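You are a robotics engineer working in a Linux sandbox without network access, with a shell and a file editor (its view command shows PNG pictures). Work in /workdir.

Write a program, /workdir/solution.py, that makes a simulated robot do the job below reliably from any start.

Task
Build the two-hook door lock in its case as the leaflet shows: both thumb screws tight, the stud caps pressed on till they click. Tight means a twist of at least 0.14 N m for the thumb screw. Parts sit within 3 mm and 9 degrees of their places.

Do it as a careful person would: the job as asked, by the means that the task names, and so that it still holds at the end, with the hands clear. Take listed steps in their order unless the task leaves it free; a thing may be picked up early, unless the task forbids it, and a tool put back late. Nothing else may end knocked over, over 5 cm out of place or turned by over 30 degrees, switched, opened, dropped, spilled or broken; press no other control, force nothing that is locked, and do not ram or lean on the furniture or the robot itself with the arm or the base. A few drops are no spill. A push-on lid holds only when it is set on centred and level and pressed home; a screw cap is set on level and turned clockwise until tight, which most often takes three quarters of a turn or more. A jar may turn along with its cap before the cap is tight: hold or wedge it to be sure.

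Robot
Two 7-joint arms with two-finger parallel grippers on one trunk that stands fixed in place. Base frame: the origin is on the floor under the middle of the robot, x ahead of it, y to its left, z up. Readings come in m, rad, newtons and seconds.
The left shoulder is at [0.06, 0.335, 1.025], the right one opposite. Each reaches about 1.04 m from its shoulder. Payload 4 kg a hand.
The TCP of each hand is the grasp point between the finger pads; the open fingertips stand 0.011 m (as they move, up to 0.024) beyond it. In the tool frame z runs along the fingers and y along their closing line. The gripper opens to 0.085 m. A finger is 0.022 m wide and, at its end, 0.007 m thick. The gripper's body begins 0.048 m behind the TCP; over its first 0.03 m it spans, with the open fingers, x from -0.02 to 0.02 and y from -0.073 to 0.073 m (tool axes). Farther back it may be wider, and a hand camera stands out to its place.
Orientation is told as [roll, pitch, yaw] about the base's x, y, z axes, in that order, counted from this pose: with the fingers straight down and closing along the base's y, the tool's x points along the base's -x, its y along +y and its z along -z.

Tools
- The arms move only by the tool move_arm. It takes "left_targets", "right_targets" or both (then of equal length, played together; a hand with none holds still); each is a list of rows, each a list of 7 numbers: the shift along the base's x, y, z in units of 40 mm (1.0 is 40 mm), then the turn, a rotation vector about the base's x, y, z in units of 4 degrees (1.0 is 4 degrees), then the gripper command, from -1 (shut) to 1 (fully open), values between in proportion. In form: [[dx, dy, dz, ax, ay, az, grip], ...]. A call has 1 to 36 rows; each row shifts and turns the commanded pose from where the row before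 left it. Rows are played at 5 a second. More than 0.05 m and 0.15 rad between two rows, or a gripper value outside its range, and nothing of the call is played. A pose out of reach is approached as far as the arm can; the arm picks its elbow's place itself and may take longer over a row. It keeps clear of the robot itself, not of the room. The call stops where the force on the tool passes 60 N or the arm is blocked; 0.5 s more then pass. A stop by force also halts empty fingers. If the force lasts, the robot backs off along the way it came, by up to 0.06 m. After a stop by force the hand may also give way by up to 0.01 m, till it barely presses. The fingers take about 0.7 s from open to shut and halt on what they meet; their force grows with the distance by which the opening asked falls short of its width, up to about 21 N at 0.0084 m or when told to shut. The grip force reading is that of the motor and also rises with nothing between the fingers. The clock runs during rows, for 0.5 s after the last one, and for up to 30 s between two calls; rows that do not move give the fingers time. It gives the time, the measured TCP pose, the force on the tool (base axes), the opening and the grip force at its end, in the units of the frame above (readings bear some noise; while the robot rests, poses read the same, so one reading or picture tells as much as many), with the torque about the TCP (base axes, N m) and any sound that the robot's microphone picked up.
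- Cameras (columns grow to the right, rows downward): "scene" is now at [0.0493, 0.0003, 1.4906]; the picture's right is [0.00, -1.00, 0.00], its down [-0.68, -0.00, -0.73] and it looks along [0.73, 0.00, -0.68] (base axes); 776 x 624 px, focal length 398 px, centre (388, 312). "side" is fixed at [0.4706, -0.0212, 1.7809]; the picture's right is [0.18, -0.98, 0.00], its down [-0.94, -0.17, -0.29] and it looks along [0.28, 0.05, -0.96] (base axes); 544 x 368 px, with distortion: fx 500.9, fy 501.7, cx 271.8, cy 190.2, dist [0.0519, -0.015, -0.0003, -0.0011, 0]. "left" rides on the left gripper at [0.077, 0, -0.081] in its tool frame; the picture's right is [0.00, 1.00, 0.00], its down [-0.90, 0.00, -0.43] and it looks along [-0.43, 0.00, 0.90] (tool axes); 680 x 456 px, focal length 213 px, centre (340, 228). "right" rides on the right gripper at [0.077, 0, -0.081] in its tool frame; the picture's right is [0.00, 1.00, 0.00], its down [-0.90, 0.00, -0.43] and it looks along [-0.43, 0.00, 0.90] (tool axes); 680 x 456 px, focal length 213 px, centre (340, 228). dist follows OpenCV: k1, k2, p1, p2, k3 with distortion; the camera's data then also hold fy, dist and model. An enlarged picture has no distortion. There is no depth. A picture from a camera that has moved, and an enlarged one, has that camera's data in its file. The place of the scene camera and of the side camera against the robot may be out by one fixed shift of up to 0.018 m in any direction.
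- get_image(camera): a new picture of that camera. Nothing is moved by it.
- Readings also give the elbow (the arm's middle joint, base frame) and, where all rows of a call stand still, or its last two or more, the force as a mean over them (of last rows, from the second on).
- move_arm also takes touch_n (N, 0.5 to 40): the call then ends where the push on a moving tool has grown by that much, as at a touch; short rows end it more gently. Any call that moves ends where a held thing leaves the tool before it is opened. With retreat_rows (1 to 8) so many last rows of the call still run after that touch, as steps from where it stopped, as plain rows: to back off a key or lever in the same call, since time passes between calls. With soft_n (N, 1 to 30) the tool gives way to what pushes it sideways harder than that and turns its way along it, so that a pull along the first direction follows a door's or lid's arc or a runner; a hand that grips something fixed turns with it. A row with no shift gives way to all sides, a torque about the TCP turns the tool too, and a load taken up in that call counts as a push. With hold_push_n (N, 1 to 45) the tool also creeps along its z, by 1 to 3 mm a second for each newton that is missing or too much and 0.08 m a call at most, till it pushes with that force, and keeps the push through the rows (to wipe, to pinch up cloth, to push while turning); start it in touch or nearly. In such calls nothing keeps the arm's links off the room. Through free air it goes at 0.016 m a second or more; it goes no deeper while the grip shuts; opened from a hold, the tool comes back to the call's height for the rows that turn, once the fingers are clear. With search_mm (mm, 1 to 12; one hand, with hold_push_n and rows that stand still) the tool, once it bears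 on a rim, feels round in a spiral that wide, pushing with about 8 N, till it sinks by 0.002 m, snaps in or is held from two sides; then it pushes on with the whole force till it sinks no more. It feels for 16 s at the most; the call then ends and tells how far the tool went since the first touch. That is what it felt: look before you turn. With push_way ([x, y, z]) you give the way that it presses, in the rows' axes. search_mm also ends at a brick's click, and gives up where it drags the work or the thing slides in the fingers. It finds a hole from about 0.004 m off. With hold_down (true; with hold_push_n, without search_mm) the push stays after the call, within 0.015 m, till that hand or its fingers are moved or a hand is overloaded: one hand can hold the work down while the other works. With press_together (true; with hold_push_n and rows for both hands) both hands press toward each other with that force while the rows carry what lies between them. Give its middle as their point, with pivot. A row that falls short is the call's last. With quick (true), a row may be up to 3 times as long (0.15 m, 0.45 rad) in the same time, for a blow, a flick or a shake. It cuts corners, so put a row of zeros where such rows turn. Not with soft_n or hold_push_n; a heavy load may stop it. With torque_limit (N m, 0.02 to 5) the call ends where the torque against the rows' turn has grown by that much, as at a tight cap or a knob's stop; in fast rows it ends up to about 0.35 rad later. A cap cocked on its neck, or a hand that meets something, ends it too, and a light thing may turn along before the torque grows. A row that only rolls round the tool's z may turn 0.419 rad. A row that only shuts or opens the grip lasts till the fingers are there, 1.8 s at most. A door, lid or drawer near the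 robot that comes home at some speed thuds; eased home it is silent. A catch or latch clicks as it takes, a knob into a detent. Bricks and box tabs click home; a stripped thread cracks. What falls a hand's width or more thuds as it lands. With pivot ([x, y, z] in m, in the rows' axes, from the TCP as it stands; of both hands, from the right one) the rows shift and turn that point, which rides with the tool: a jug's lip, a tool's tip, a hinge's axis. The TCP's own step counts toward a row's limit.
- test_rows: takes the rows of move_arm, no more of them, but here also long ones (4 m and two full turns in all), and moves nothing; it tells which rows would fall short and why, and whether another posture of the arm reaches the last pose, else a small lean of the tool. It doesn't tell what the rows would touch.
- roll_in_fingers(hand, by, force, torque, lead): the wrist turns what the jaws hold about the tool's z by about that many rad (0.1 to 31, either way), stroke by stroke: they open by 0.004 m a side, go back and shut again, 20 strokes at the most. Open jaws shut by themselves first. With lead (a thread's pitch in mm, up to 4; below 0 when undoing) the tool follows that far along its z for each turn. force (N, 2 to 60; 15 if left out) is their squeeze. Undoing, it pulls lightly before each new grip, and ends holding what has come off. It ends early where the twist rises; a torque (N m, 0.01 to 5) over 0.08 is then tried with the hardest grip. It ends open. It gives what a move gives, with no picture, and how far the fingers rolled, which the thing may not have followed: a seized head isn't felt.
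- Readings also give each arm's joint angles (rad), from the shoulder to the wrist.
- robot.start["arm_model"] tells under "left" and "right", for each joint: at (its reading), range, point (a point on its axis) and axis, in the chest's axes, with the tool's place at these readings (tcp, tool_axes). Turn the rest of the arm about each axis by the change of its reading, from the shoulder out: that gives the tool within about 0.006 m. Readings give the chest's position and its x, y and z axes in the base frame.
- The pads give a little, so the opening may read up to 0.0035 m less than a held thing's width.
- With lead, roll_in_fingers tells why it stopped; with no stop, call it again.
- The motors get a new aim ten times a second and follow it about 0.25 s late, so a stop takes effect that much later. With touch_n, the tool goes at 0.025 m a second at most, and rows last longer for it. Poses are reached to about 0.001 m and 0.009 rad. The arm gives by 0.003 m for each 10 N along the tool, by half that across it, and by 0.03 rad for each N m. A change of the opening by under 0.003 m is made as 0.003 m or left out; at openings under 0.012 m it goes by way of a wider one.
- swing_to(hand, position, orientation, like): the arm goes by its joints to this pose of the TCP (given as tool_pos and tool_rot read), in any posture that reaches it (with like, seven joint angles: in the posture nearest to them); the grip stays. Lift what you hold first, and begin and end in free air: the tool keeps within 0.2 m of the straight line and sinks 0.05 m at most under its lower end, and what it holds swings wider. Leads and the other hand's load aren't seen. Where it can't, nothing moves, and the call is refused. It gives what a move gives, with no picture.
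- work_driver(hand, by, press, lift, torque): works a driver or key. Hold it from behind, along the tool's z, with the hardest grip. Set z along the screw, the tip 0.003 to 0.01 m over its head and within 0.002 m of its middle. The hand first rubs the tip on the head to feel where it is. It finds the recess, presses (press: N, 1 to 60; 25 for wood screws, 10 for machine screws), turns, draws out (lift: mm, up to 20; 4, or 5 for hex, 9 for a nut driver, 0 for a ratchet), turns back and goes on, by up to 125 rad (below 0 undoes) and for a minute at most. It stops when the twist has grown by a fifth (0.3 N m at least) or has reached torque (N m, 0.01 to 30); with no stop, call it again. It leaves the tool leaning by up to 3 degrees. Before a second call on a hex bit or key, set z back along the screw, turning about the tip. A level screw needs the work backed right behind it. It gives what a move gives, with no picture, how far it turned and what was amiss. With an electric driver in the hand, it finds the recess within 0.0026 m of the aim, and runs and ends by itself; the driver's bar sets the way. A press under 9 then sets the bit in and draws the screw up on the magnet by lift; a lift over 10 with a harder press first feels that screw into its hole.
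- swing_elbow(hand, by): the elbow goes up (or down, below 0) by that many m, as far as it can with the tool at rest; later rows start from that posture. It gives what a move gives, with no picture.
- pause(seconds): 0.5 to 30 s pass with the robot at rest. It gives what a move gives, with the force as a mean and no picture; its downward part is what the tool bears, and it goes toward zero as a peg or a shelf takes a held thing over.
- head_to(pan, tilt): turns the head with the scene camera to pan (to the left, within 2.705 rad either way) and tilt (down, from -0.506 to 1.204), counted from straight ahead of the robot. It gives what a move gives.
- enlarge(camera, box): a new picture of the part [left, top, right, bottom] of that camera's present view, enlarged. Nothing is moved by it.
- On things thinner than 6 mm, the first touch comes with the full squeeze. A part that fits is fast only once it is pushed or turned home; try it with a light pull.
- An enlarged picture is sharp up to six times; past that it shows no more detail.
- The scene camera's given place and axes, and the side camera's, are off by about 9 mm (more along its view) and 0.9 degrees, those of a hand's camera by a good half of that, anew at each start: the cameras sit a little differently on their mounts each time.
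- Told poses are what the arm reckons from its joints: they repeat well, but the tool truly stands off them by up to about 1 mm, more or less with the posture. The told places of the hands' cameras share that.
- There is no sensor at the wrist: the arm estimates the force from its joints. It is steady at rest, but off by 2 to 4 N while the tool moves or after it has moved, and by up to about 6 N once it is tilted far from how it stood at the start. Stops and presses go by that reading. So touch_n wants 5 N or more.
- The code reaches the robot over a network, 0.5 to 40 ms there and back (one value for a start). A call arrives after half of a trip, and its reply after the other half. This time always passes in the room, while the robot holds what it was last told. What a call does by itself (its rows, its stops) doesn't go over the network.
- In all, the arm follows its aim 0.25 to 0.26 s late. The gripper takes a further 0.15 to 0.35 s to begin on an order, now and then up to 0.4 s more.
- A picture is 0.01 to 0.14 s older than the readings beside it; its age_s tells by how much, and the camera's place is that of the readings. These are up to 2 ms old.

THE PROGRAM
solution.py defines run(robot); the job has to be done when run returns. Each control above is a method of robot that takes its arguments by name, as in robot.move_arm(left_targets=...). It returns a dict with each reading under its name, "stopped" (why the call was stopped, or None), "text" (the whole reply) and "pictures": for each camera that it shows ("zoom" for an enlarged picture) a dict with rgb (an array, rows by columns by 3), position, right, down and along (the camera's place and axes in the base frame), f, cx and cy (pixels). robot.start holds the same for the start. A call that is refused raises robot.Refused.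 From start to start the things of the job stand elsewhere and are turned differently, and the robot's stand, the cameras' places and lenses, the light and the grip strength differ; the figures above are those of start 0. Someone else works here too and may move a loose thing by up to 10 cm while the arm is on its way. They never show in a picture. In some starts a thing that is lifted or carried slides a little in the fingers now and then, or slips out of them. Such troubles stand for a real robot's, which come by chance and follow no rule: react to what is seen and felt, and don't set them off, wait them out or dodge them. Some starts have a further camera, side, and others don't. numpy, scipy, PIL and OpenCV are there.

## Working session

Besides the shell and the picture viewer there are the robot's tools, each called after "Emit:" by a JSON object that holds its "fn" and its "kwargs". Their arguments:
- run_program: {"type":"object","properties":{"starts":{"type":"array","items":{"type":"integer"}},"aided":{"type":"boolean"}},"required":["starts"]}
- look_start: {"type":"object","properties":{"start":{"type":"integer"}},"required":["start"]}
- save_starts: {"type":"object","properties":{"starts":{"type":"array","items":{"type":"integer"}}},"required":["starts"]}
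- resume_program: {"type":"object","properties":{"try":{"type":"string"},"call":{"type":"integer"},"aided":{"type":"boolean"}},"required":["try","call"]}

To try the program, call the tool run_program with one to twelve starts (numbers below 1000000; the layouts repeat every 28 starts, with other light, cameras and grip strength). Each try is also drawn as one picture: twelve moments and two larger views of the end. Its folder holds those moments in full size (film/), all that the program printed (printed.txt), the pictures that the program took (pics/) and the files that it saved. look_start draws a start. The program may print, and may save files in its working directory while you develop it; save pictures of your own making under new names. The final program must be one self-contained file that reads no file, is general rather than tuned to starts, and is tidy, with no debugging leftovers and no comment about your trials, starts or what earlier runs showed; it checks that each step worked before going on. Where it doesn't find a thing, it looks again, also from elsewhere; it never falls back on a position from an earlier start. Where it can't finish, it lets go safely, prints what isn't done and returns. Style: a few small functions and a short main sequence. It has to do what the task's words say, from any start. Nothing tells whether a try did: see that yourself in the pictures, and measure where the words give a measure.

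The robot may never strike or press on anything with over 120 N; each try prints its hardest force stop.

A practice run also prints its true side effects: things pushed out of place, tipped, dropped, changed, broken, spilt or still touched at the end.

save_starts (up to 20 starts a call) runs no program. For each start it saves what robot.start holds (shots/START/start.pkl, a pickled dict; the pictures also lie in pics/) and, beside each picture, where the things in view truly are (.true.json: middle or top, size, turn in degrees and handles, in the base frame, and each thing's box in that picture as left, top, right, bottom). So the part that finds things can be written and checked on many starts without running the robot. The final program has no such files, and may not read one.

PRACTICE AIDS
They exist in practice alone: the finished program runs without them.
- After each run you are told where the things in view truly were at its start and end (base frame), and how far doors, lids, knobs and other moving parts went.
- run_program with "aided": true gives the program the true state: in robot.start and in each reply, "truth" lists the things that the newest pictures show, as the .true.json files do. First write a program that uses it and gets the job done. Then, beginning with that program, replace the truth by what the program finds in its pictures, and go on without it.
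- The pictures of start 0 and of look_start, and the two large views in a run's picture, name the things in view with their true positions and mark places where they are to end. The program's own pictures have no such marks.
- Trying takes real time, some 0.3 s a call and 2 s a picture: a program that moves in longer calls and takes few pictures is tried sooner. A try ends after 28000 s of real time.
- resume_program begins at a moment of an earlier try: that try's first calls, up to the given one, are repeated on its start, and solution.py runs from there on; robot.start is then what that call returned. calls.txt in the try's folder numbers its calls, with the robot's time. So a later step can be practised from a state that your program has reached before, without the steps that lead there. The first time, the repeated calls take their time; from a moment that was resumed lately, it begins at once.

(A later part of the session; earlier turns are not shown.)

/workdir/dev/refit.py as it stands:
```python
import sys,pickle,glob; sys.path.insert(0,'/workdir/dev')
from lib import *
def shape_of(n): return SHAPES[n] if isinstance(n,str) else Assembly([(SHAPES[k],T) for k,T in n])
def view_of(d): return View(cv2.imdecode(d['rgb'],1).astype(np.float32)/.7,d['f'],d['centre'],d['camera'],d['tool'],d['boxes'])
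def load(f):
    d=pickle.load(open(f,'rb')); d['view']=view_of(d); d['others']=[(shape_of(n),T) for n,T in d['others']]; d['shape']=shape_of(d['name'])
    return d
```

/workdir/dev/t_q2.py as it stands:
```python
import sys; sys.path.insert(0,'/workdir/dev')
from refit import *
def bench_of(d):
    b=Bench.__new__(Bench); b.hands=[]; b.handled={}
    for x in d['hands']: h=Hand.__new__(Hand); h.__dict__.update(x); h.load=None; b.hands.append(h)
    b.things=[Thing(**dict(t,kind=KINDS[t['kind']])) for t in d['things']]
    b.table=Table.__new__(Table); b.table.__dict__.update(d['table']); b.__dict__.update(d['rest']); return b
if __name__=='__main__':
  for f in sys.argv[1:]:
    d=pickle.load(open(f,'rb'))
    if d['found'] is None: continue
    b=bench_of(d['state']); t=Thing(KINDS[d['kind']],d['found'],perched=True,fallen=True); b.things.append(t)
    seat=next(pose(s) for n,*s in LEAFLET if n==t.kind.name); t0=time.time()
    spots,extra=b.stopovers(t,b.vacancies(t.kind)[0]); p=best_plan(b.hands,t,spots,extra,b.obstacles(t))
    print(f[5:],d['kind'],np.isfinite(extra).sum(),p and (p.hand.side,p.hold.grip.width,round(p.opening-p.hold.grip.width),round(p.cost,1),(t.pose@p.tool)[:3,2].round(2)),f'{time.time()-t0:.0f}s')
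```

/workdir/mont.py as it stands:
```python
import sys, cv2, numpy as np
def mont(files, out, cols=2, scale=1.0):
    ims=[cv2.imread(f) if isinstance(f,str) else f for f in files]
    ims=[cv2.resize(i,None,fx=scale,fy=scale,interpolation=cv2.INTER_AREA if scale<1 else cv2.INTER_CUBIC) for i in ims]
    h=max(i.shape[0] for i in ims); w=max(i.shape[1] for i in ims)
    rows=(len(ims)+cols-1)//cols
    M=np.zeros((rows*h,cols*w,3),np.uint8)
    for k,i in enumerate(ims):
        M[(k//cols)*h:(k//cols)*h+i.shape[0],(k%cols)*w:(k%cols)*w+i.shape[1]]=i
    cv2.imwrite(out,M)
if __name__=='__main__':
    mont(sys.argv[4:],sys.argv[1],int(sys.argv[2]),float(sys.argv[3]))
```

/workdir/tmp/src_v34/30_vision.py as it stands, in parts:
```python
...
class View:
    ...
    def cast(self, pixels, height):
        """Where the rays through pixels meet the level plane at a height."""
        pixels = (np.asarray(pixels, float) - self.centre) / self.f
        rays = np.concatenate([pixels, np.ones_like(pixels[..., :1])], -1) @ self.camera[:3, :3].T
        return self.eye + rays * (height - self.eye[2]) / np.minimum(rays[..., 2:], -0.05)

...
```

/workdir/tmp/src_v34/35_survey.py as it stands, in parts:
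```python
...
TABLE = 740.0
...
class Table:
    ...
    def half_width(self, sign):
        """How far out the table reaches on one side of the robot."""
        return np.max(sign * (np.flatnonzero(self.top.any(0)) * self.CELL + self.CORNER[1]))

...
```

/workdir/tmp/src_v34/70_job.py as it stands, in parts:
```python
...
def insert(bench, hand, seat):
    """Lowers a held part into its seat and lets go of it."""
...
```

```bash
cd /workdir && grep -E "STEP|TROUBLE|SURVEY|SEARCH|PULLOUT|PICK|SETDOWN|picked|END" runs/026_start27/log.txt | (head -12; echo ...; tail -50) | cut -c1-260
```

```text
0s c0 o0 STEP 1 get_ready
43s c32 o0 STEP 2 survey
66s c56 o0 SURVEY wanted 22 found 21
110s c86 o0 SURVEY wanted ['cap'] found []
126s c108 o0 SURVEY wanted ['faceplate', 'cap'] found [('faceplate', '[514.8 -49.6 740. ] [ 0.   0.  78.9]')]
144s c116 o1 STEP 3 set_up_case
144s c116 o1 PICK hook [596.1  23.2 740. ] [ 0.   0.  11.4]
179s c133 o2   picked right 22 open 22.0 cost 5.4 stance [597.  22. 801. -79.   0.  -0.] goal [ 700. -320.  740.] [  0.   0. -60.]
179s c133 o2   SETDOWN hook [ 700. -320.  740.] [  0.   0. -60.]
192s c143 o3 PICK cap [587.1 -86.3 740. ] [ 0.   0.  -0.1]
214s c154 o4   picked right 14 open 14.0 cost 4.0 stance [ 586.  -86.  802. -240.    0.    0.] goal [ 550. -320.  740.] [  0.   0. -60.]
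214s c154 o4   SETDOWN cap [ 550. -320.  740.] [  0.   0. -60.]
...
.45, -0.39]), -57) 29s
2414s c1284 o119 TROUBLE the cap was not found
2414s c1284 o119 STEP 24 withdraw
2446s c1285 o119 END real 4163 cpu 601
```

View /workdir/runs/026_start26/film.png

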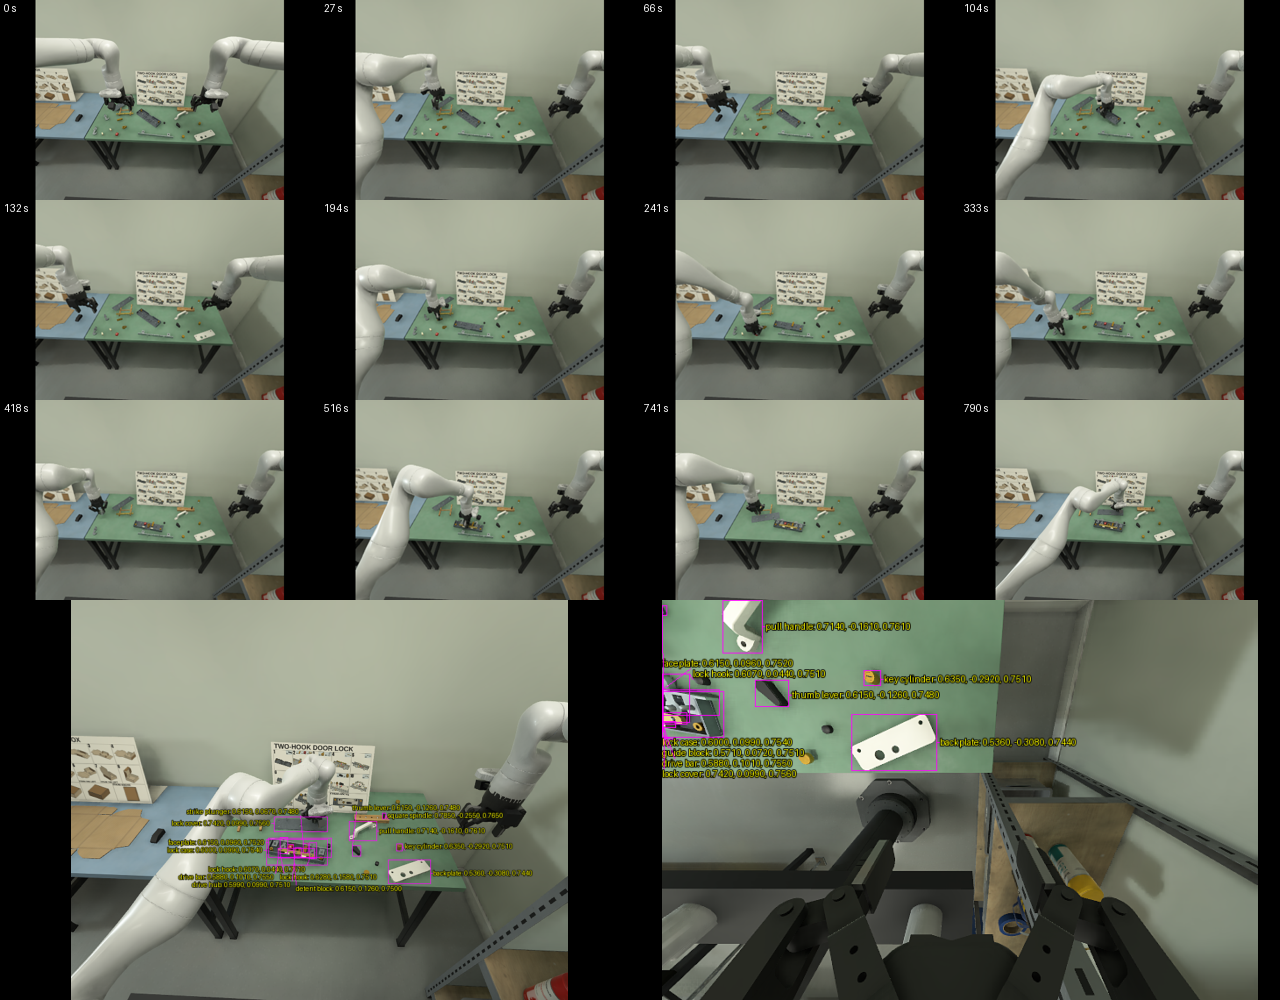

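```bash
cd /workdir && sed -n '/STEP 13/,/STEP 14/p' runs/026_start26/log.txt | cut -c1-260; python mont.py tmp/m.png 4 0.55 runs/026_start26/o05[0-6].jpg
```

```text
567s c342 o49 STEP 13 fit_part cover
567s c342 o49 PICK cover [840.9 357.  749.1] [  3.9  -1.7 147.9]
586s c347 o50    fit locate cover 0.79 [-1.1 -0.4 -0.5  0.9  1.2  0.1]
592s c350 o50    reach True level -0.2->0.4 gap 8.8 off [ 0.2 -0.5 -0.2  0.1 -0.2  0.2]
594s c351 o50    shut 58.0
595s c352 o50   picked left 58 open 58.0 cost 6.6 stance [839. 356. 804. 328. -15.   1.] goal [597.7 100.5 761. ] [ 0.   0.  80.1]
597s c353 o50   text: move_arm stopped in row 6 (left hand): the held thing left the tool; the commanded pose is now the measured one
597s c353 o50 TROUBLE the cover slipped out of the fingers
622s c379 o50 SURVEY wanted ['cover'] found [('cover', '[759.1 357.4 750.8] [ -0.2   0.3 148.1]')]
631s c395 o51 SEARCH cover [759. 357.] gain 26.6 (array([758.9, 356.8, 765.3]), array([-0., -0.,  1.]), 148) 23s
631s c395 o51 PICK cover [759.  356.8 751.3] [ -0.4  -0.3 148. ]
664s c399 o52    fit locate cover 0.83 [-0.5  0.2 -0.8 -0.2  0.6  0. ]
674s c403 o52    reach True level 0.0->0.0 gap 14.7 off [-0.1 -0.1 -2.  -0.2 -0.1 -0.1]
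676s c404 o52    shut 6.0
678s c405 o52   picked left 6 open 6.0 cost 11.3 stance [697. 376. 812. 208.  -0.   0.] goal [598.5 100.9 761. ] [ 0.   0.  80.3]
684s c408 o52   text: move_arm stopped in row 5 (left hand): the held thing left the tool; the commanded pose is now the measured one
684s c408 o52 TROUBLE the cover slipped out of the fingers
704s c434 o52 SURVEY wanted ['cover'] found [('cover', '[675.6 293.8 745. ] [ -6.9  -7.7 103.7]')]
708s c435 o52    tuck right [ 205. -393. 1415.]
714s c451 o53 SEARCH cover [673. 293.] gain 26.0 (array([672.3, 292.8, 760.9]), array([ 0.  , -0.23,  0.97]), 104) 24s
714s c451 o53 PICK cover [675.4 293.6 747.2] [ -9.2 -12.1 103.4]
742s c454 o54    fit locate cover 0.64 [-0.4 -0.3 -0.7  0.  -0.6  0.1]
747s c457 o54    reach True level 0.0->0.0 gap 7.5 off [-0.2  0.4 -1.3  0.1  0.1  0.1]
748s c458 o54    shut 6.0
750s c459 o54   picked left 6 open 6.0 cost 16.6 stance [641. 349. 806. 194.   4.  -0.] goal [600. 380. 740.] [  -0.   -0. -120.]
750s c459 o54   SETDOWN cover [600. 380. 740.] [  -0.   -0. -120.]
761s c463 o55    fit locate_in_hand cover 0.04 [-0.2  0.3 -0.4 -0.3  0.   0.3] | 0.06 [-1.1  1.   0.3 -0.3  0.6  3. ] | 0.38 [-15.    3.9  -2.2   0.8   0.   13.7]
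764s c465 o55 TROUBLE something is in the way of the cover
764s c465 o55   SETDOWN cover [740. 100. 740.] [ -0.  -0. -90.]
786s c470 o56    fit locate_in_hand cover 0.30 [-1.8 -0.7 -0.5 -0.3  0.1  1.1] | 0.45 [-1.1 -0.1 -0.1  0.7  4.2  1.8] | 0.48 [-1.6 -0.5  1.1  1.   3.7  1.9]
790s c472 o56 TROUBLE something is in the way of the cover
790s c472 o56 TROUBLE there is no room for the cover
790s c472 o56 TROUBLE there is no room for the cover
790s c472 o56 TROUBLE there is no room for the cover
790s c472 o56 TROUBLE there is no room for the cover
790s c472 o56 TROUBLE there is no room for the cover
790s c472 o56 STEP 14 withdraw
```

View /workdir/tmp/m.png

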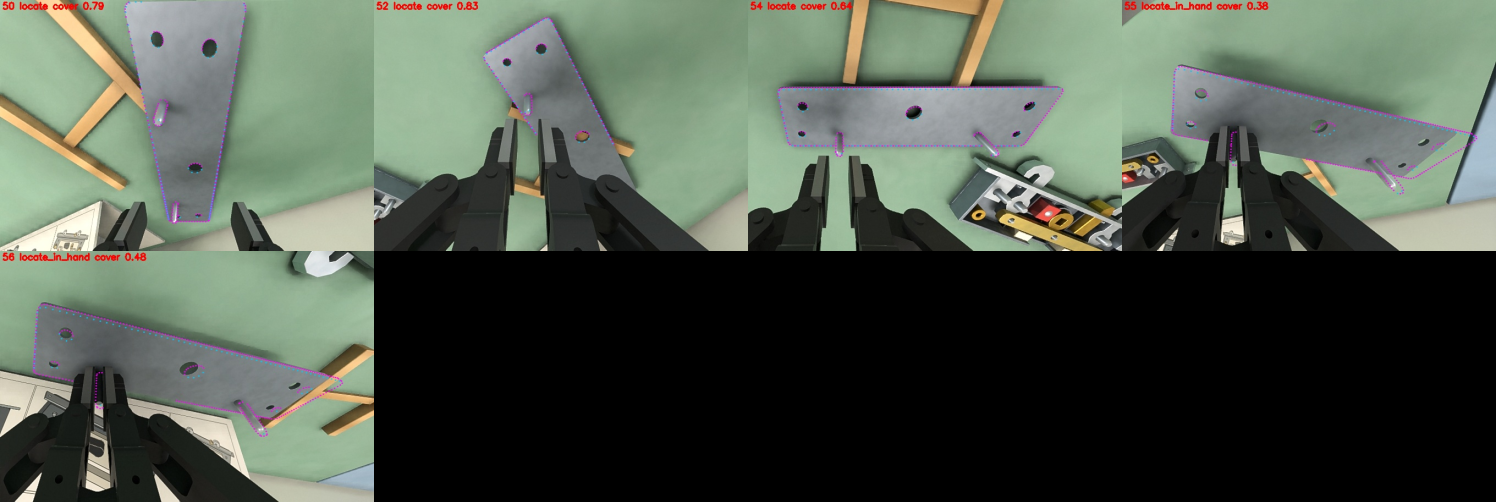

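```bash
cd /workdir && grep -a -E "STEP 2[0-9]|TROUBLE|SURVEY|SEARCH|PULLOUT|PICK cap|SETDOWN|END" runs/026_start27/log.txt | cut -c1-220; echo; grep -a -E "TROUBLE|SURVEY|SEARCH|PULLOUT|SETDOWN|END" runs/026_start53/log.txt | cut -c1-220
```

```text
66s c56 o0 SURVEY wanted 22 found 21
110s c86 o0 SURVEY wanted ['cap'] found []
126s c108 o0 SURVEY wanted ['faceplate', 'cap'] found [('faceplate', '[514.8 -49.6 740. ] [ 0.   0.  78.9]')]
179s c133 o2   SETDOWN hook [ 700. -320.  740.] [  0.   0. -60.]
192s c143 o3 PICK cap [587.1 -86.3 740. ] [ 0.   0.  -0.1]
214s c154 o4   SETDOWN cap [ 550. -320.  740.] [  0.   0. -60.]
239s c172 o6   SETDOWN case [610. -60. 740.] [ 0.  0. 80.]
1413s c623 o88 STEP 20 fit_part cylinder
1456s c647 o93 STEP 21 fit_part handle
1494s c670 o98 STEP 22 fit_part cap
1494s c670 o98 PICK cap [ 550.5 -319.6  740. ] [  0.   0. -60.]
1542s c700 o103 STEP 23 fit_part cap
1542s c700 o103 TROUBLE the cap was not found
1565s c726 o103 SURVEY wanted ['cap'] found []
1571s c741 o104 SEARCH cap [ 582. -118.] gain -7.9 (array([ 596.8, -130.4,  782.2]), array([-0.68,  0.7 ,  0.23]), 158) 32s
1632s c771 o104 SURVEY wanted ['cap'] found []
1648s c792 o105 SEARCH cap [623.   9.] gain -3.4 (array([617.9, -35.9, 796.3]), array([-0.69,  0.69, -0.22]), -78) 32s
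1693s c812 o106 SEARCH cap [ 598. -129.] gain -5.8 (array([613.4, -54.9, 799.5]), array([-1.  , -0.03,  0.  ]), -98) 33s
1738s c834 o106 SURVEY wanted ['cap'] found []
1745s c849 o107 SEARCH cap [ 582. -119.] gain -8.0 (array([ 601.7, -134.3,  778.8]), array([-0.69,  0.69,  0.19]), 168) 32s
1745s c849 o107 TROUBLE the cap was not found
1790s c871 o107 SURVEY wanted ['cap'] found []
1797s c886 o108 SEARCH cap [ 582. -119.] gain -7.2 (array([609.8, -61.7, 795.5]), array([-0.72, -0.66,  0.21]), -85) 32s
1854s c916 o108 SURVEY wanted ['cap'] found []
1869s c937 o109 SEARCH cap [623.   9.] gain -3.9 (array([618.1, -36. , 795.6]), array([-0.69,  0.69, -0.21]), -79) 31s
1916s c957 o110 SEARCH cap [ 599. -129.] gain -4.7 (array([ 584.9, -118.6,  796.1]), array([-0.86, -0.49, -0.13]), 151) 31s
1961s c979 o110 SURVEY wanted ['cap'] found []
1968s c994 o111 SEARCH cap [ 583. -119.] gain -7.9 (array([ 601.5, -131.4,  783.7]), array([-0.67, -0.7 ,  0.24]), 4) 34s
1968s c994 o111 TROUBLE the cap was not found
2013s c1016 o111 SURVEY wanted ['cap'] found []
2020s c1031 o112 SEARCH cap [ 583. -119.] gain -9.2 (array([ 599.2, -131.2,  782.8]), array([-0.67, -0.69,  0.25]), 4) 32s
2077s c1061 o112 SURVEY wanted ['cap'] found []
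2094s c1082 o113 SEARCH cap [623.   9.] gain -4.9 (array([617.8, -33.9, 797.2]), array([-0.7 , -0.68, -0.21]), 77) 33s
2138s c1102 o114 SEARCH cap [ 598. -129.] gain -5.3 (array([614. , -52.6, 798. ]), array([-0.95, -0.31,  0.01]), -105) 33s
2184s c1124 o114 SURVEY wanted ['cap'] found []
2190s c1139 o115 SEARCH cap [ 582. -119.] gain -8.6 (array([ 587.3, -142.5,  781.7]), array([-0.7 ,  0.69,  0.2 ]), 115) 31s
2190s c1139 o115 TROUBLE the cap was not found
2236s c1161 o115 SURVEY wanted ['cap', 'rack', 'stand'] found [('rack', '[745.4 263.4 740. ] [  0.    0.  103.9]'), ('stand', '[ 785.1 -254.9  740. ] [ 0.  0. 90.]')]
2243s c1176 o116 SEARCH cap [ 583. -119.] gain -5.2 (array([612.3, -61.7, 794.5]), array([-0.7 ,  0.71, -0.1 ]), -39) 34s
2301s c1206 o116 SURVEY wanted ['cap'] found []
2317s c1227 o117 SEARCH cap [623.   9.] gain -3.9 (array([617.9, -44.6, 796.1]), array([-0.84, -0.5 , -0.21]), 70) 33s
2362s c1247 o118 SEARCH cap [ 598. -128.] gain -7.0 (array([ 586.6, -130.9,  781.3]), array([-0.68, -0.69,  0.25]), 1) 33s
2407s c1269 o118 SURVEY wanted ['cap'] found []
2414s c1284 o119 SEARCH cap [ 583. -119.] gain -0.6 (array([616.4, -45.7, 792.8]), array([-0.8 ,  0.45, -0.39]), -57) 29s
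2414s c1284 o119 TROUBLE the cap was not found
2414s c1284 o119 STEP 24 withdraw
2446s c1285 o119 END real 4163 cpu 601

65s c55 o0 SURVEY wanted 22 found 22
95s c63 o1   SETDOWN hook [550. 280. 740.] [ 0.  0. 90.]
126s c81 o3   SETDOWN case [640.  40. 740.] [  0.   0. 120.]
175s c106 o7 TROUBLE the plunger slipped out of the fingers
200s c135 o7 SURVEY wanted ['plunger'] found []
216s c155 o8 SEARCH plunger [671.  27.] gain 18.5 (array([671.7,  27.5, 749.8]), array([ 0.08, -0.02,  1.  ]), 122) 17s
251s c165 o9   SETDOWN plunger [ 670. -140.  740.] [ 0.  0. 90.]
1253s c518 o76 PULLOUT backplate [ 871.2 -383.6  740. ] [ -0.   -0.  -99.2]
1294s c544 o76 TROUBLE the backplate could not be taken as it lay
1314s c570 o76 SURVEY wanted ['backplate'] found [('backplate', '[ 873.4 -384.2  740. ] [  -0.    -0.  -107.5]')]
1321s c585 o77 SEARCH backplate [ 873. -384.] gain 14.9 (array([ 871.7, -384.3,  746.3]), array([ 0.  , -0.01,  1.  ]), -107) 20s
1321s c585 o77 PULLOUT backplate [ 871.6 -384.3  740. ] [   0.    -0.  -107.3]
1389s c613 o77 TROUBLE the backplate could not be taken as it lay
1416s c639 o77 SURVEY wanted ['backplate'] found [('backplate', '[ 872.  -384.2  740. ] [  -0.    -0.  -116.9]')]
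1423s c654 o78 SEARCH backplate [ 872. -384.] gain 16.1 (array([ 870.1, -384. ,  746.2]), array([0.  , 0.01, 1.  ]), -117) 21s
1423s c654 o78 PULLOUT backplate [ 870.2 -384.   740. ] [  -0.    0. -117.]
1484s c677 o78 TROUBLE the backplate could not be taken as it lay
1524s c711 o78 SURVEY wanted ['backplate'] found [('backplate', '[ 864.8 -392.4  740. ] [  -0.    -0.  -126.8]')]
1531s c726 o79 SEARCH backplate [ 865. -392.] gain 18.6 (array([ 870.6, -382.1,  745.7]), array([-0.01,  0.02,  1.  ]), -127) 19s
1531s c726 o79 PULLOUT backplate [ 870.7 -382.1  740. ] [   0.    -0.  -126.7]
1584s c750 o79 TROUBLE the backplate could not be taken as it lay
1603s c776 o79 SURVEY wanted 9 found 9
1631s c803 o82 SEARCH spindle [ 787. -356.] gain 9.7 (array([ 785.8, -355.1,  767.3]), array([ 0., -0.,  1.]), 90) 15s
1697s c842 o86 SURVEY wanted ['spindle'] found [('spindle', '[ 787.5 -356.1  744. ] [ 0.   0.  89.6]')]
1704s c857 o87 SEARCH spindle [ 787. -356.] gain 9.1 (array([ 785.5, -355.5,  767.5]), array([0., 0., 1.]), 90) 15s
1927s c979 o108 TROUBLE the handle slipped out of the fingers
1964s c1013 o108 SURVEY wanted ['handle'] found [('handle', '[ 673.  -301.3  740. ] [  0.    0.  110.4]')]
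2108s c1097 o124 END real 3393 cpu 192
```

```bash
cd /workdir && ls runs/026_start27/s*.pkl | head -4; cat > tmp/showscan.py <<'E'
import sys; sys.path.insert(0,'/workdir/dev')
from refit import *
d=pickle.load(open(sys.argv[1],'rb')); ims=[cv2.imdecode(v['rgb'],1) for v in d['views']]
ims=[(im[:,:,::-1]/.7).clip(0,255).astype(np.uint8) for im in ims]
sc=float(sys.argv[2]) if len(sys.argv)>2 else .6
ims=[cv2.resize(im,None,fx=sc,fy=sc,interpolation=cv2.INTER_AREA) for im in ims]
cv2.imwrite('tmp/m.png',np.vstack([np.hstack(ims[:2]),np.hstack(ims[2:4])]))
E
python tmp/showscan.py runs/026_start27/s0056.pkl .65
```

```text
runs/026_start27/s0056.pkl
runs/026_start27/s0086.pkl
runs/026_start27/s0108.pkl
runs/026_start27/s0726.pkl
```

View /workdir/tmp/m.png

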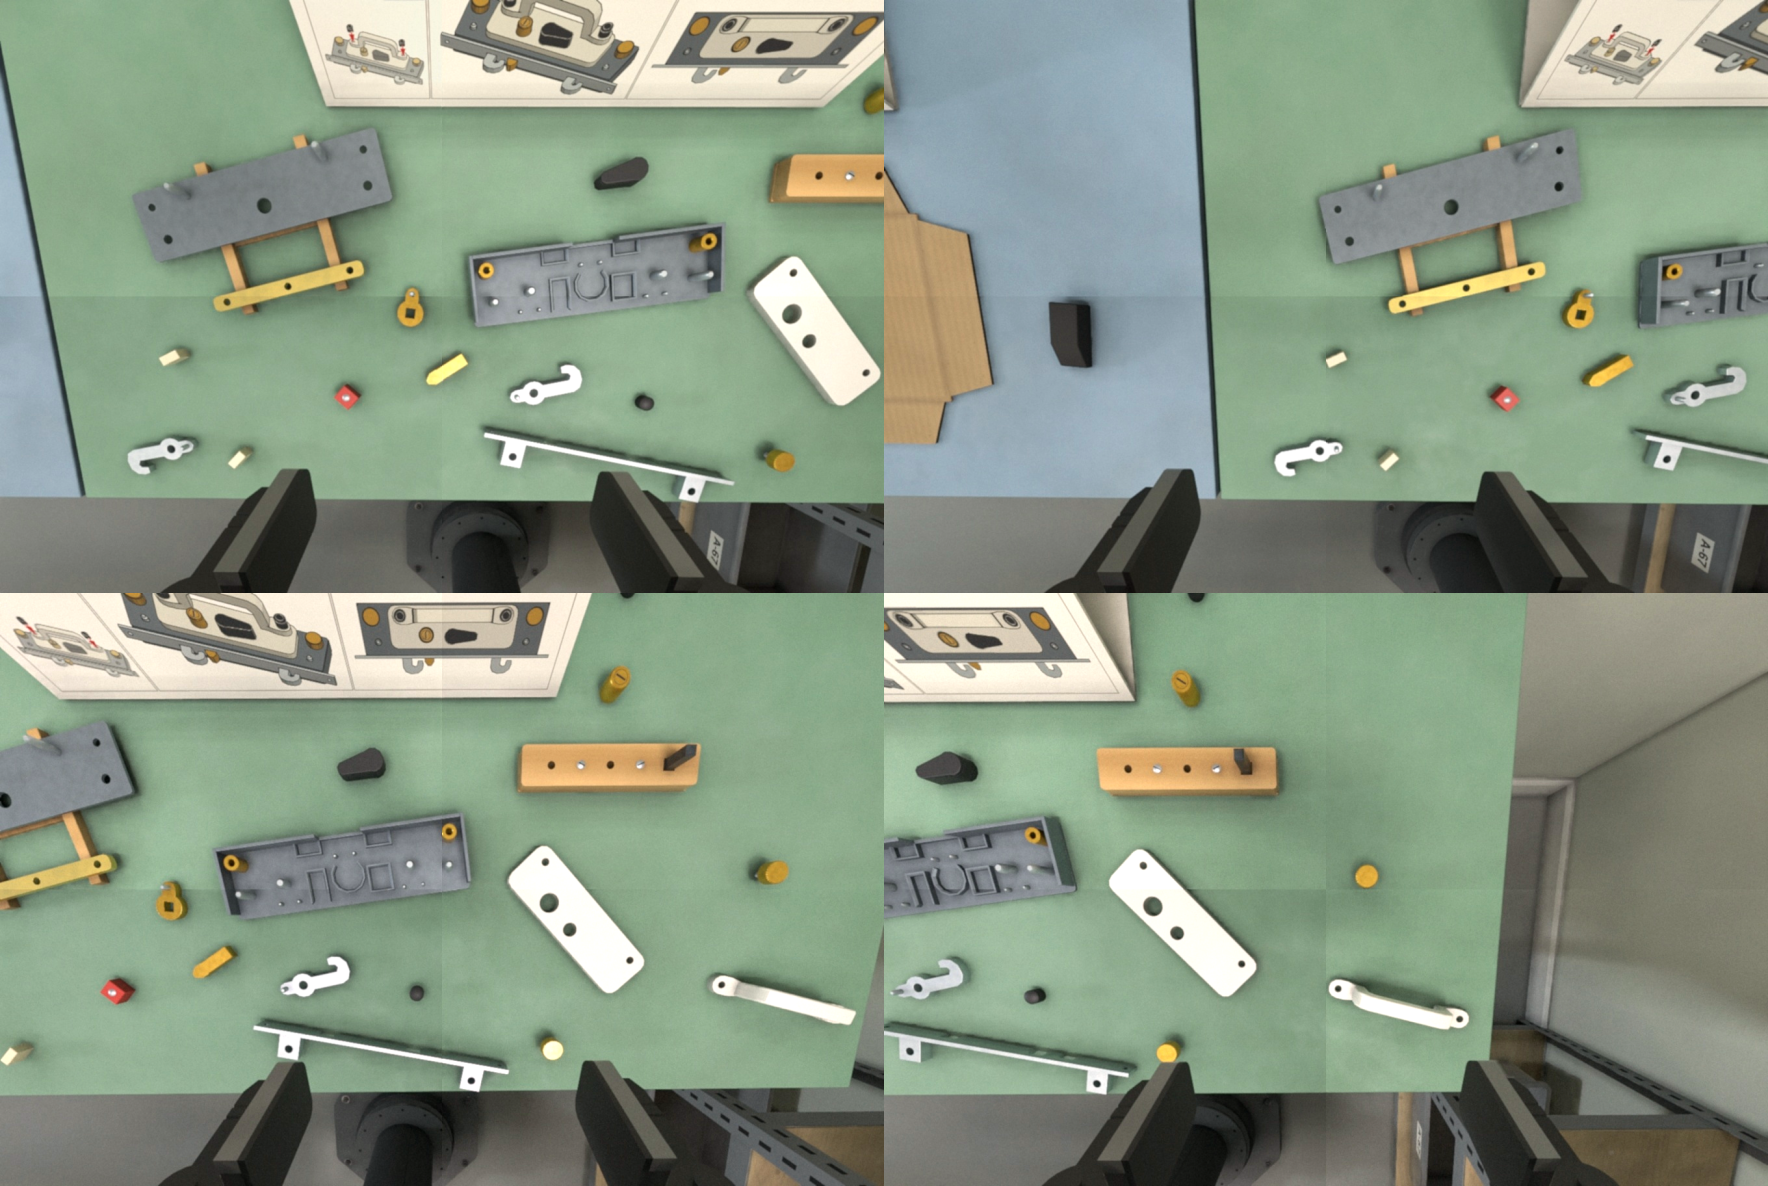

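```bash
cd /workdir && cat > tmp/dbg.py <<'E'
import sys; sys.path.insert(0,'/workdir/dev')
from t_q2 import *
d=pickle.load(open('runs/026_start27/s0056.pkl','rb'))
for k,p in((2,(627/.65,2)),(3,((1196-884)/.65,3))):
    v=view_of(d['views'][k]); print(v.cast(np.array(p),TABLE+3), v.camera[:3,3])
d=pickle.load(open('runs/026_start27/s0108.pkl','rb'))
b=bench_of(pickle.load(open(sorted(glob.glob('runs/026_start27/ck*'))[-2],'rb')))
print(b.hands[1].bound, b.table.half_width(-1))
E
python tmp/dbg.py; python tmp/showscan.py runs/026_start27/s0108.pkl .5
```

```text
[ 918.14 -264.58  743.  ] [ 659.76 -109.4  1099.57]
[ 920.32 -267.16  743.  ] [ 661.75 -370.74 1100.12]
480.0 540.0
```

View /workdir/tmp/m.png

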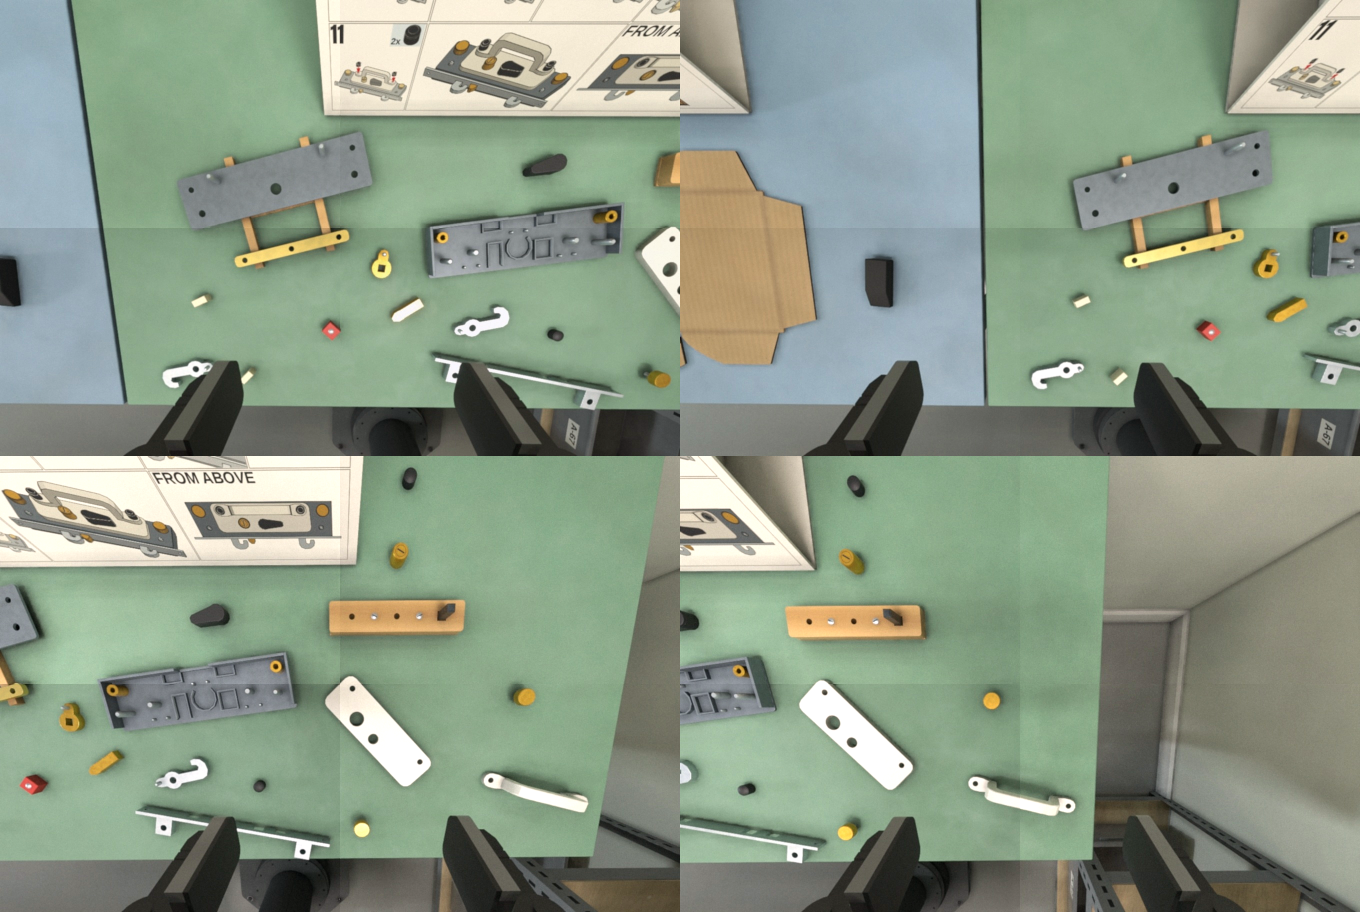

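```bash
cd /workdir && grep -a -A7 -E "picked (left|right) 6 open" runs/02[2-6]*/log.txt runs/015*/log.txt | grep -v "^--" | cut -c1-250 | head -60; grep -a -E "picked .* 58 open" runs/02[2-6]*/log.txt | cut -c1-140; sed -n '/^def freedom/,/^def /p;/^def fit(/,/^def [a-z_]*(.*NOPE/p' src/30_vision.py | head -90
```

```text
runs/022_start17/log.txt:517s c303 o48   picked left 6 open 5.9 cost 11.3 stance [796. 383. 815. 209.  10.   0.] goal [639.4  10.4 761. ] [ 0.   0.  60.1]
runs/022_start17/log.txt-534s c309 o49    fit locate_in_hand cover 0.08 [-0.6 -0.2  0.   0.1  0.   0.3] | 0.11 [ 9.   2.1  4.3 -0.1 -0.  -2.3] | 0.73 [ 7.4  4.  15.7 -0.  22.  -5.1]
runs/022_start17/log.txt-534s c310 o50    fit locate_lock lock 0.55 [-0.3  0.1 -0.4 -0.  -0.  -0.1]
runs/022_start17/log.txt-544s c318 o50    touch cover [-0.1 -0.   9.9 -0.3 -0.1 -0.1] level -0.2
runs/022_start17/log.txt-546s c319 o50    pressed False [-0.3 -1.2  8.9 -1.1  0.1 -0. ] [-1.4, 2.9, 10.7]
runs/022_start17/log.txt-549s c323 o51    fit locate_in_hand cover 0.12 [ 0.1  0.3 -0.2 -0.1 -0.1 -0.5] | 0.60 [ 8.1  4.8  2.1  0.   2.7 -7.7] | 0.72 [ 8.9  5.3  0.9 -0.9  3.2 -8. ]
runs/022_start17/log.txt-549s c324 o52    fit locate_lock lock 0.60 [ 3.4  3.4  0.5  0.  -0.1 -0.4]
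runs/022_start17/log.txt-552s c326 o52    touch cover [-0.  -0.8  9.2 -0.  -0.1  0.2] level -0.8
runs/023_start21/log.txt:650s c397 o52   picked left 6 open 6.1 cost 14.3 stance [655. 245. 816. 183.   2.  -0.] goal [580. 320. 740.] [ -0.  -0. -90.]
runs/023_start21/log.txt-650s c397 o52   SETDOWN cover [580. 320. 740.] [ -0.  -0. -90.]
runs/023_start21/log.txt-652s c399 o53    fit locate_in_hand cover 0.08 [-0.5  0.1 -0.1  0.  -0.1 -0.4] | 0.12 [-3.3  0.5 -2.2 -0.  -2.8 -2.3] | 0.17 [ -7.4  -0.3 -13.8   0.2  -0.4   0.7]
runs/023_start21/log.txt-659s c403 o53 PICK cover [579.9 319.8 740. ] [ -0.  -0. -90.]
runs/023_start21/log.txt-667s c407 o54    fit locate cover -0.00 [-0.9 -0.  -0.  -0.9  0.5  1. ] | 0.06 [-4.2 -1.4  0.6  0.4  0.3 48.3]
runs/023_start21/log.txt-667s c407 o54 TROUBLE the cover is not where it was
runs/023_start21/log.txt-675s c410 o54    tuck left [ 328.  380. 1345.]
runs/023_start21/log.txt-689s c433 o54 SURVEY wanted ['cover'] found [('cover', '[550.9 303.  741.2] [  1.6  -0.6 -59.1]')]
runs/024_start6/log.txt:1520s c910 o51   picked right 6 open 5.9 cost 16.6 stance [ 733. -261.  829. -170.   -1.   -1.] goal [580.  60. 740.] [ -0.  -0. -90.]
runs/024_start6/log.txt-1520s c910 o51   SETDOWN cover [580.  60. 740.] [ -0.  -0. -90.]
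runs/024_start6/log.txt-1523s c912 o52    fit locate_in_hand cover 0.03 [ 1.2 -0.2 -0.   0.   0.1  0.6] | 0.05 [ 3.4 -0.5  1.1 -0.5  2.3  2.3] | 0.21 [14.6 -4.5  4.5 -0.3 -5.  15. ]
runs/024_start6/log.txt-1531s c917 o52 PICK cover [580.4  60.1 740. ] [ -0.  -0. -90.]
runs/024_start6/log.txt-1541s c921 o53    fit locate cover 0.83 [-0.9 -2.2  2.5  0.2 -0.3  3.3] | 0.83 [-0.9 -2.2  2.5  0.2 -0.3  3.3]
runs/024_start6/log.txt-1558s c926 o53    reach True level 0.0->-1.5 gap 2.3 off [ 0.3 -0.1  0.1  0.1  0.2  0.2]
runs/024_start6/log.txt-1562s c928 o53   text: move_arm stopped in row 5 (right hand): the held thing left the tool; the commanded pose is now the measured one
runs/024_start6/log.txt-1562s c928 o53 TROUBLE the cover slipped out of the fingers
runs/024_start8/log.txt:257s c157 o7   picked left 6 open 5.9 cost 10.5 stance [637. 285. 806. 270. -10.  -0.] goal [ 668.7 -130.3  761. ] [ 0.   0.  80.3]
runs/024_start8/log.txt-268s c163 o7 TRUTH dropped [([655.0, -133.0, 779.0], 69.0, 11)]
runs/024_start8/log.txt-268s c163 o7 TROUBLE staged drop
runs/024_start8/log.txt-289s c187 o7 SURVEY wanted ['lock', 'cover'] found [('lock', '[ 670.8 -130.5  740. ] [ 0.   0.  80.1]'), ('cover', '[ 654.6 -139.6  749.8] [ 1.1 -1.5 69.4]')]
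runs/024_start8/log.txt-318s c202 o8 SEARCH cover [ 654. -140.] found (array([ 656.1, -133.3,  780. ]), array([ 0.04, -0.19,  0.98]), 69) 29s
runs/024_start8/log.txt-318s c203 o8 TRUTH searched [([655.0, -133.0, 779.0], 69.0, 11)]
runs/024_start8/log.txt-318s c203 o8 PICK cover [ 658.8 -133.8  766.3] [-8.4 -8.7 68.8]
runs/024_start8/log.txt-356s c207 o9    fit locate cover 0.86 [-0.3  0.3 -0.2  0.2  0.4  0.1]
runs/026_start26/log.txt:678s c405 o52   picked left 6 open 6.0 cost 11.3 stance [697. 376. 812. 208.  -0.   0.] goal [598.5 100.9 761. ] [ 0.   0.  80.3]
runs/026_start26/log.txt-684s c408 o52   text: move_arm stopped in row 5 (left hand): the held thing left the tool; the commanded pose is now the measured one
runs/026_start26/log.txt-684s c408 o52 TROUBLE the cover slipped out of the fingers
runs/026_start26/log.txt-704s c434 o52 SURVEY wanted ['cover'] found [('cover', '[675.6 293.8 745. ] [ -6.9  -7.7 103.7]')]
runs/026_start26/log.txt-708s c435 o52    tuck right [ 205. -393. 1415.]
runs/026_start26/log.txt-714s c451 o53 SEARCH cover [673. 293.] gain 26.0 (array([672.3, 292.8, 760.9]), array([ 0.  , -0.23,  0.97]), 104) 24s
runs/026_start26/log.txt-714s c451 o53 PICK cover [675.4 293.6 747.2] [ -9.2 -12.1 103.4]
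runs/026_start26/log.txt-742s c454 o54    fit locate cover 0.64 [-0.4 -0.3 -0.7  0.  -0.6  0.1]
runs/026_start26/log.txt:750s c459 o54   picked left 6 open 6.0 cost 16.6 stance [641. 349. 806. 194.   4.  -0.] goal [600. 380. 740.] [  -0.   -0. -120.]
runs/026_start26/log.txt-750s c459 o54   SETDOWN cover [600. 380. 740.] [  -0.   -0. -120.]
runs/026_start26/log.txt-761s c463 o55    fit locate_in_hand cover 0.04 [-0.2  0.3 -0.4 -0.3  0.   0.3] | 0.06 [-1.1  1.   0.3 -0.3  0.6  3. ] | 0.38 [-15.    3.9  -2.2   0.8   0.   13.7]
runs/026_start26/log.txt-764s c465 o55 TROUBLE something is in the way of the cover
runs/026_start26/log.txt-764s c465 o55   SETDOWN cover [740. 100. 740.] [ -0.  -0. -90.]
runs/026_start26/log.txt-786s c470 o56    fit locate_in_hand cover 0.30 [-1.8 -0.7 -0.5 -0.3  0.1  1.1] | 0.45 [-1.1 -0.1 -0.1  0.7  4.2  1.8] | 0.48 [-1.6 -0.5  1.1  1.   3.7  1.9]
runs/026_start26/log.txt-790s c472 o56 TROUBLE something is in the way of the cover
runs/026_start26/log.txt-790s c472 o56 TROUBLE there is no room for the cover
runs/015_start6/log.txt:646s c389 o66   picked right 6 open 5.9 cost 11.8 stance [ 760.   16.  817. -159.   19.    0.] goal [ 697.9 -199.9  761. ] [  0.    0.  -87.5]
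runs/015_start6/log.txt-650s c391 o67    fit locate_in_hand cover 0.78 [-1.2  0.3  0.9 -0.7 -0.3 -0.6] | 0.78 [-1.3  0.1  1.2 -0.5 -0.6 -0.5] | 0.78 [-1.3  0.1  1.2 -0.5 -0.6 -0.5]
runs/015_start6/log.txt-650s c392 o68    fit locate_lock lock 0.43 [-0.6 -0.3 -0.1 -0.  -0.2 -0.1]
runs/015_start6/log.txt-655s c395 o68    touch cover [-0.3  0.5  0.4  0.1 -0.   0.1] level -1.9
runs/015_start6/log.txt-655s c395 o68    pressed True [-0.3  0.5  0.4  0.1 -0.   0.1] [-1.7, 0.9, 0.4]
runs/015_start6/log.txt-659s c398 o69    fit locate_lock lock 0.52 [-0.8 -0.  -0.7  0.1  0.  -0.6]
runs/015_start6/log.txt-659s c399 o70    fit inspect cover 0.85 [ 1.4  0.6  0.8  0.1 -0.   0.7] | 0.81 [1.2 1.3 0.  0.  0.  0.8]
runs/015_start6/log.txt-659s c399 o70   VERIFY cover 0.85 [-0.5  1.4  0.8  0.   0.1  0.7] level [-1.2  1.2  0.8]
runs/022_start14/log.txt:621s c341 o48   picked left 58 open 58.0 cost 5.8 stance [774. 209. 806.  90.   9.  -0.] goal [627.8   9.8 761. ] [
runs/022_start16/log.txt:865s c492 o56   picked left 58 open 58.1 cost 3.6 stance [767. 298. 803.  82.   4.   0.] goal [647.8 -10.7 761. ] [
runs/023_start19/log.txt:875s c508 o61   picked left 58 open 57.9 cost 4.2 stance [701. 350. 796. 167.  -0.  -0.] goal [588.   21.5 761. ] [
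runs/023_start21/log.txt:554s c320 o48   picked left 58 open 57.9 cost 3.1 stance [769. 307. 804.  89.  -0.   0.] goal [638.   29.7 761. ] [
runs/023_start21/log.txt:717s c446 o56   picked left 58 open 57.9 cost 4.2 stance [549. 304. 796. 301.  -0.  -0.] goal [638.   29.7 761. ] [
runs/023_start21/log.txt:885s c533 o67   picked left 58 open 57.9 cost 4.2 stance [540. 299. 796. 301.   0.  -0.] goal [638.   29.7 761. ] [
runs/024_start3/log.txt:403s c217 o14   picked left 58 open 58.0 cost 5.5 stance [836. 365. 798. 148.  16.  -0.] goal [597.7  -0.2 761. ] [ 
runs/024_start6/log.txt:1011s c625 o42   picked right 58 open 58.0 cost 10.0 stance [758.  76. 808. -99.  40.  -0.] goal [ 697.1 -199.7  761
runs/024_start8/log.txt:228s c139 o5   picked left 58 open 58.1 cost 24.6 stance [853. 217. 799. 156.  20.   0.] goal [620. 220. 740.] [ 0. 
runs/025_start22/log.txt:579s c330 o48   picked left 58 open 57.9 cost 2.1 stance [745. 206. 804.  98.   0.   0.] goal [628.1 -59.9 761. ] [
runs/025_start23/log.txt:816s c486 o53   picked left 58 open 58.1 cost 2.8 stance [764. 306. 804. 265.   0.  -0.] goal [553.5  20.5 761. ] [
runs/025_start24/log.txt:600s c353 o52   picked left 58 open 58.1 cost 3.0 stance [760. 233. 803. 267.  -0.   0.] goal [628.6  20.3 761. ] [
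runs/025_start25/log.txt:648s c356 o52   picked left 58 open 58.1 cost 9.2 stance [772. 219. 807. 267. -20.  -1.] goal [628.8  19.4 761. ] [
runs/026_start26/log.txt:595s c352 o50   picked left 58 open 58.0 cost 6.6 stance [839. 356. 804. 328. -15.   1.] goal [597.7 100.5 761. ] [
runs/026_start27/log.txt:726s c440 o53   picked left 58 open 58.0 cost 3.2 stance [769. 269. 804. 104.   1.  -0.] goal [608.1 -59.8 761. ] [
runs/026_start51/log.txt:566s c336 o50   picked left 58 open 58.0 cost 2.6 stance [763. 307. 805. 266.  -0.   0.] goal [552.5  20.1 761. ] [
runs/026_start53/log.txt:698s c403 o56   picked left 58 open 58.1 cost 8.4 stance [771. 207. 809.  87.  20.   0.] goal [637.9  39.4 761. ] [
def fit(shape, guess, spread, views, others=()):
    """The pose, some likely nudges (the columns of spread) from the guess, that lays a shape on the views' edges."""
    z, support, blur = np.zeros(6), 0.0, 1.0
    finest = max(1.0, 0.15 * views[0].scale(apply(guess, shape.middle)))
    for extent in (1.0, 0.35, 0, 0, 0, 0, 0):
        T = nudge(guess, spread @ z)
        contours = [c for c in (contour(shape, T, view, others) for view in views) if len(c.points) > 11]
        if not contours:
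            return Fit(guess, 0.0)
        if extent:
            z, blur = best_draw(contours, T, spread, z, extent)
            blur *= 2
        else:
            z, support = pulled(contours, T, spread, z, max(blur, finest))
            blur *= 0.6
    support *= min(1.0, 1.2 - 2 * np.mean([c.bareness() for c in contours]))
    return Fit(nudge(guess, spread @ z), support, sum(c.spacing * c.weights.sum() for c in contours))
```

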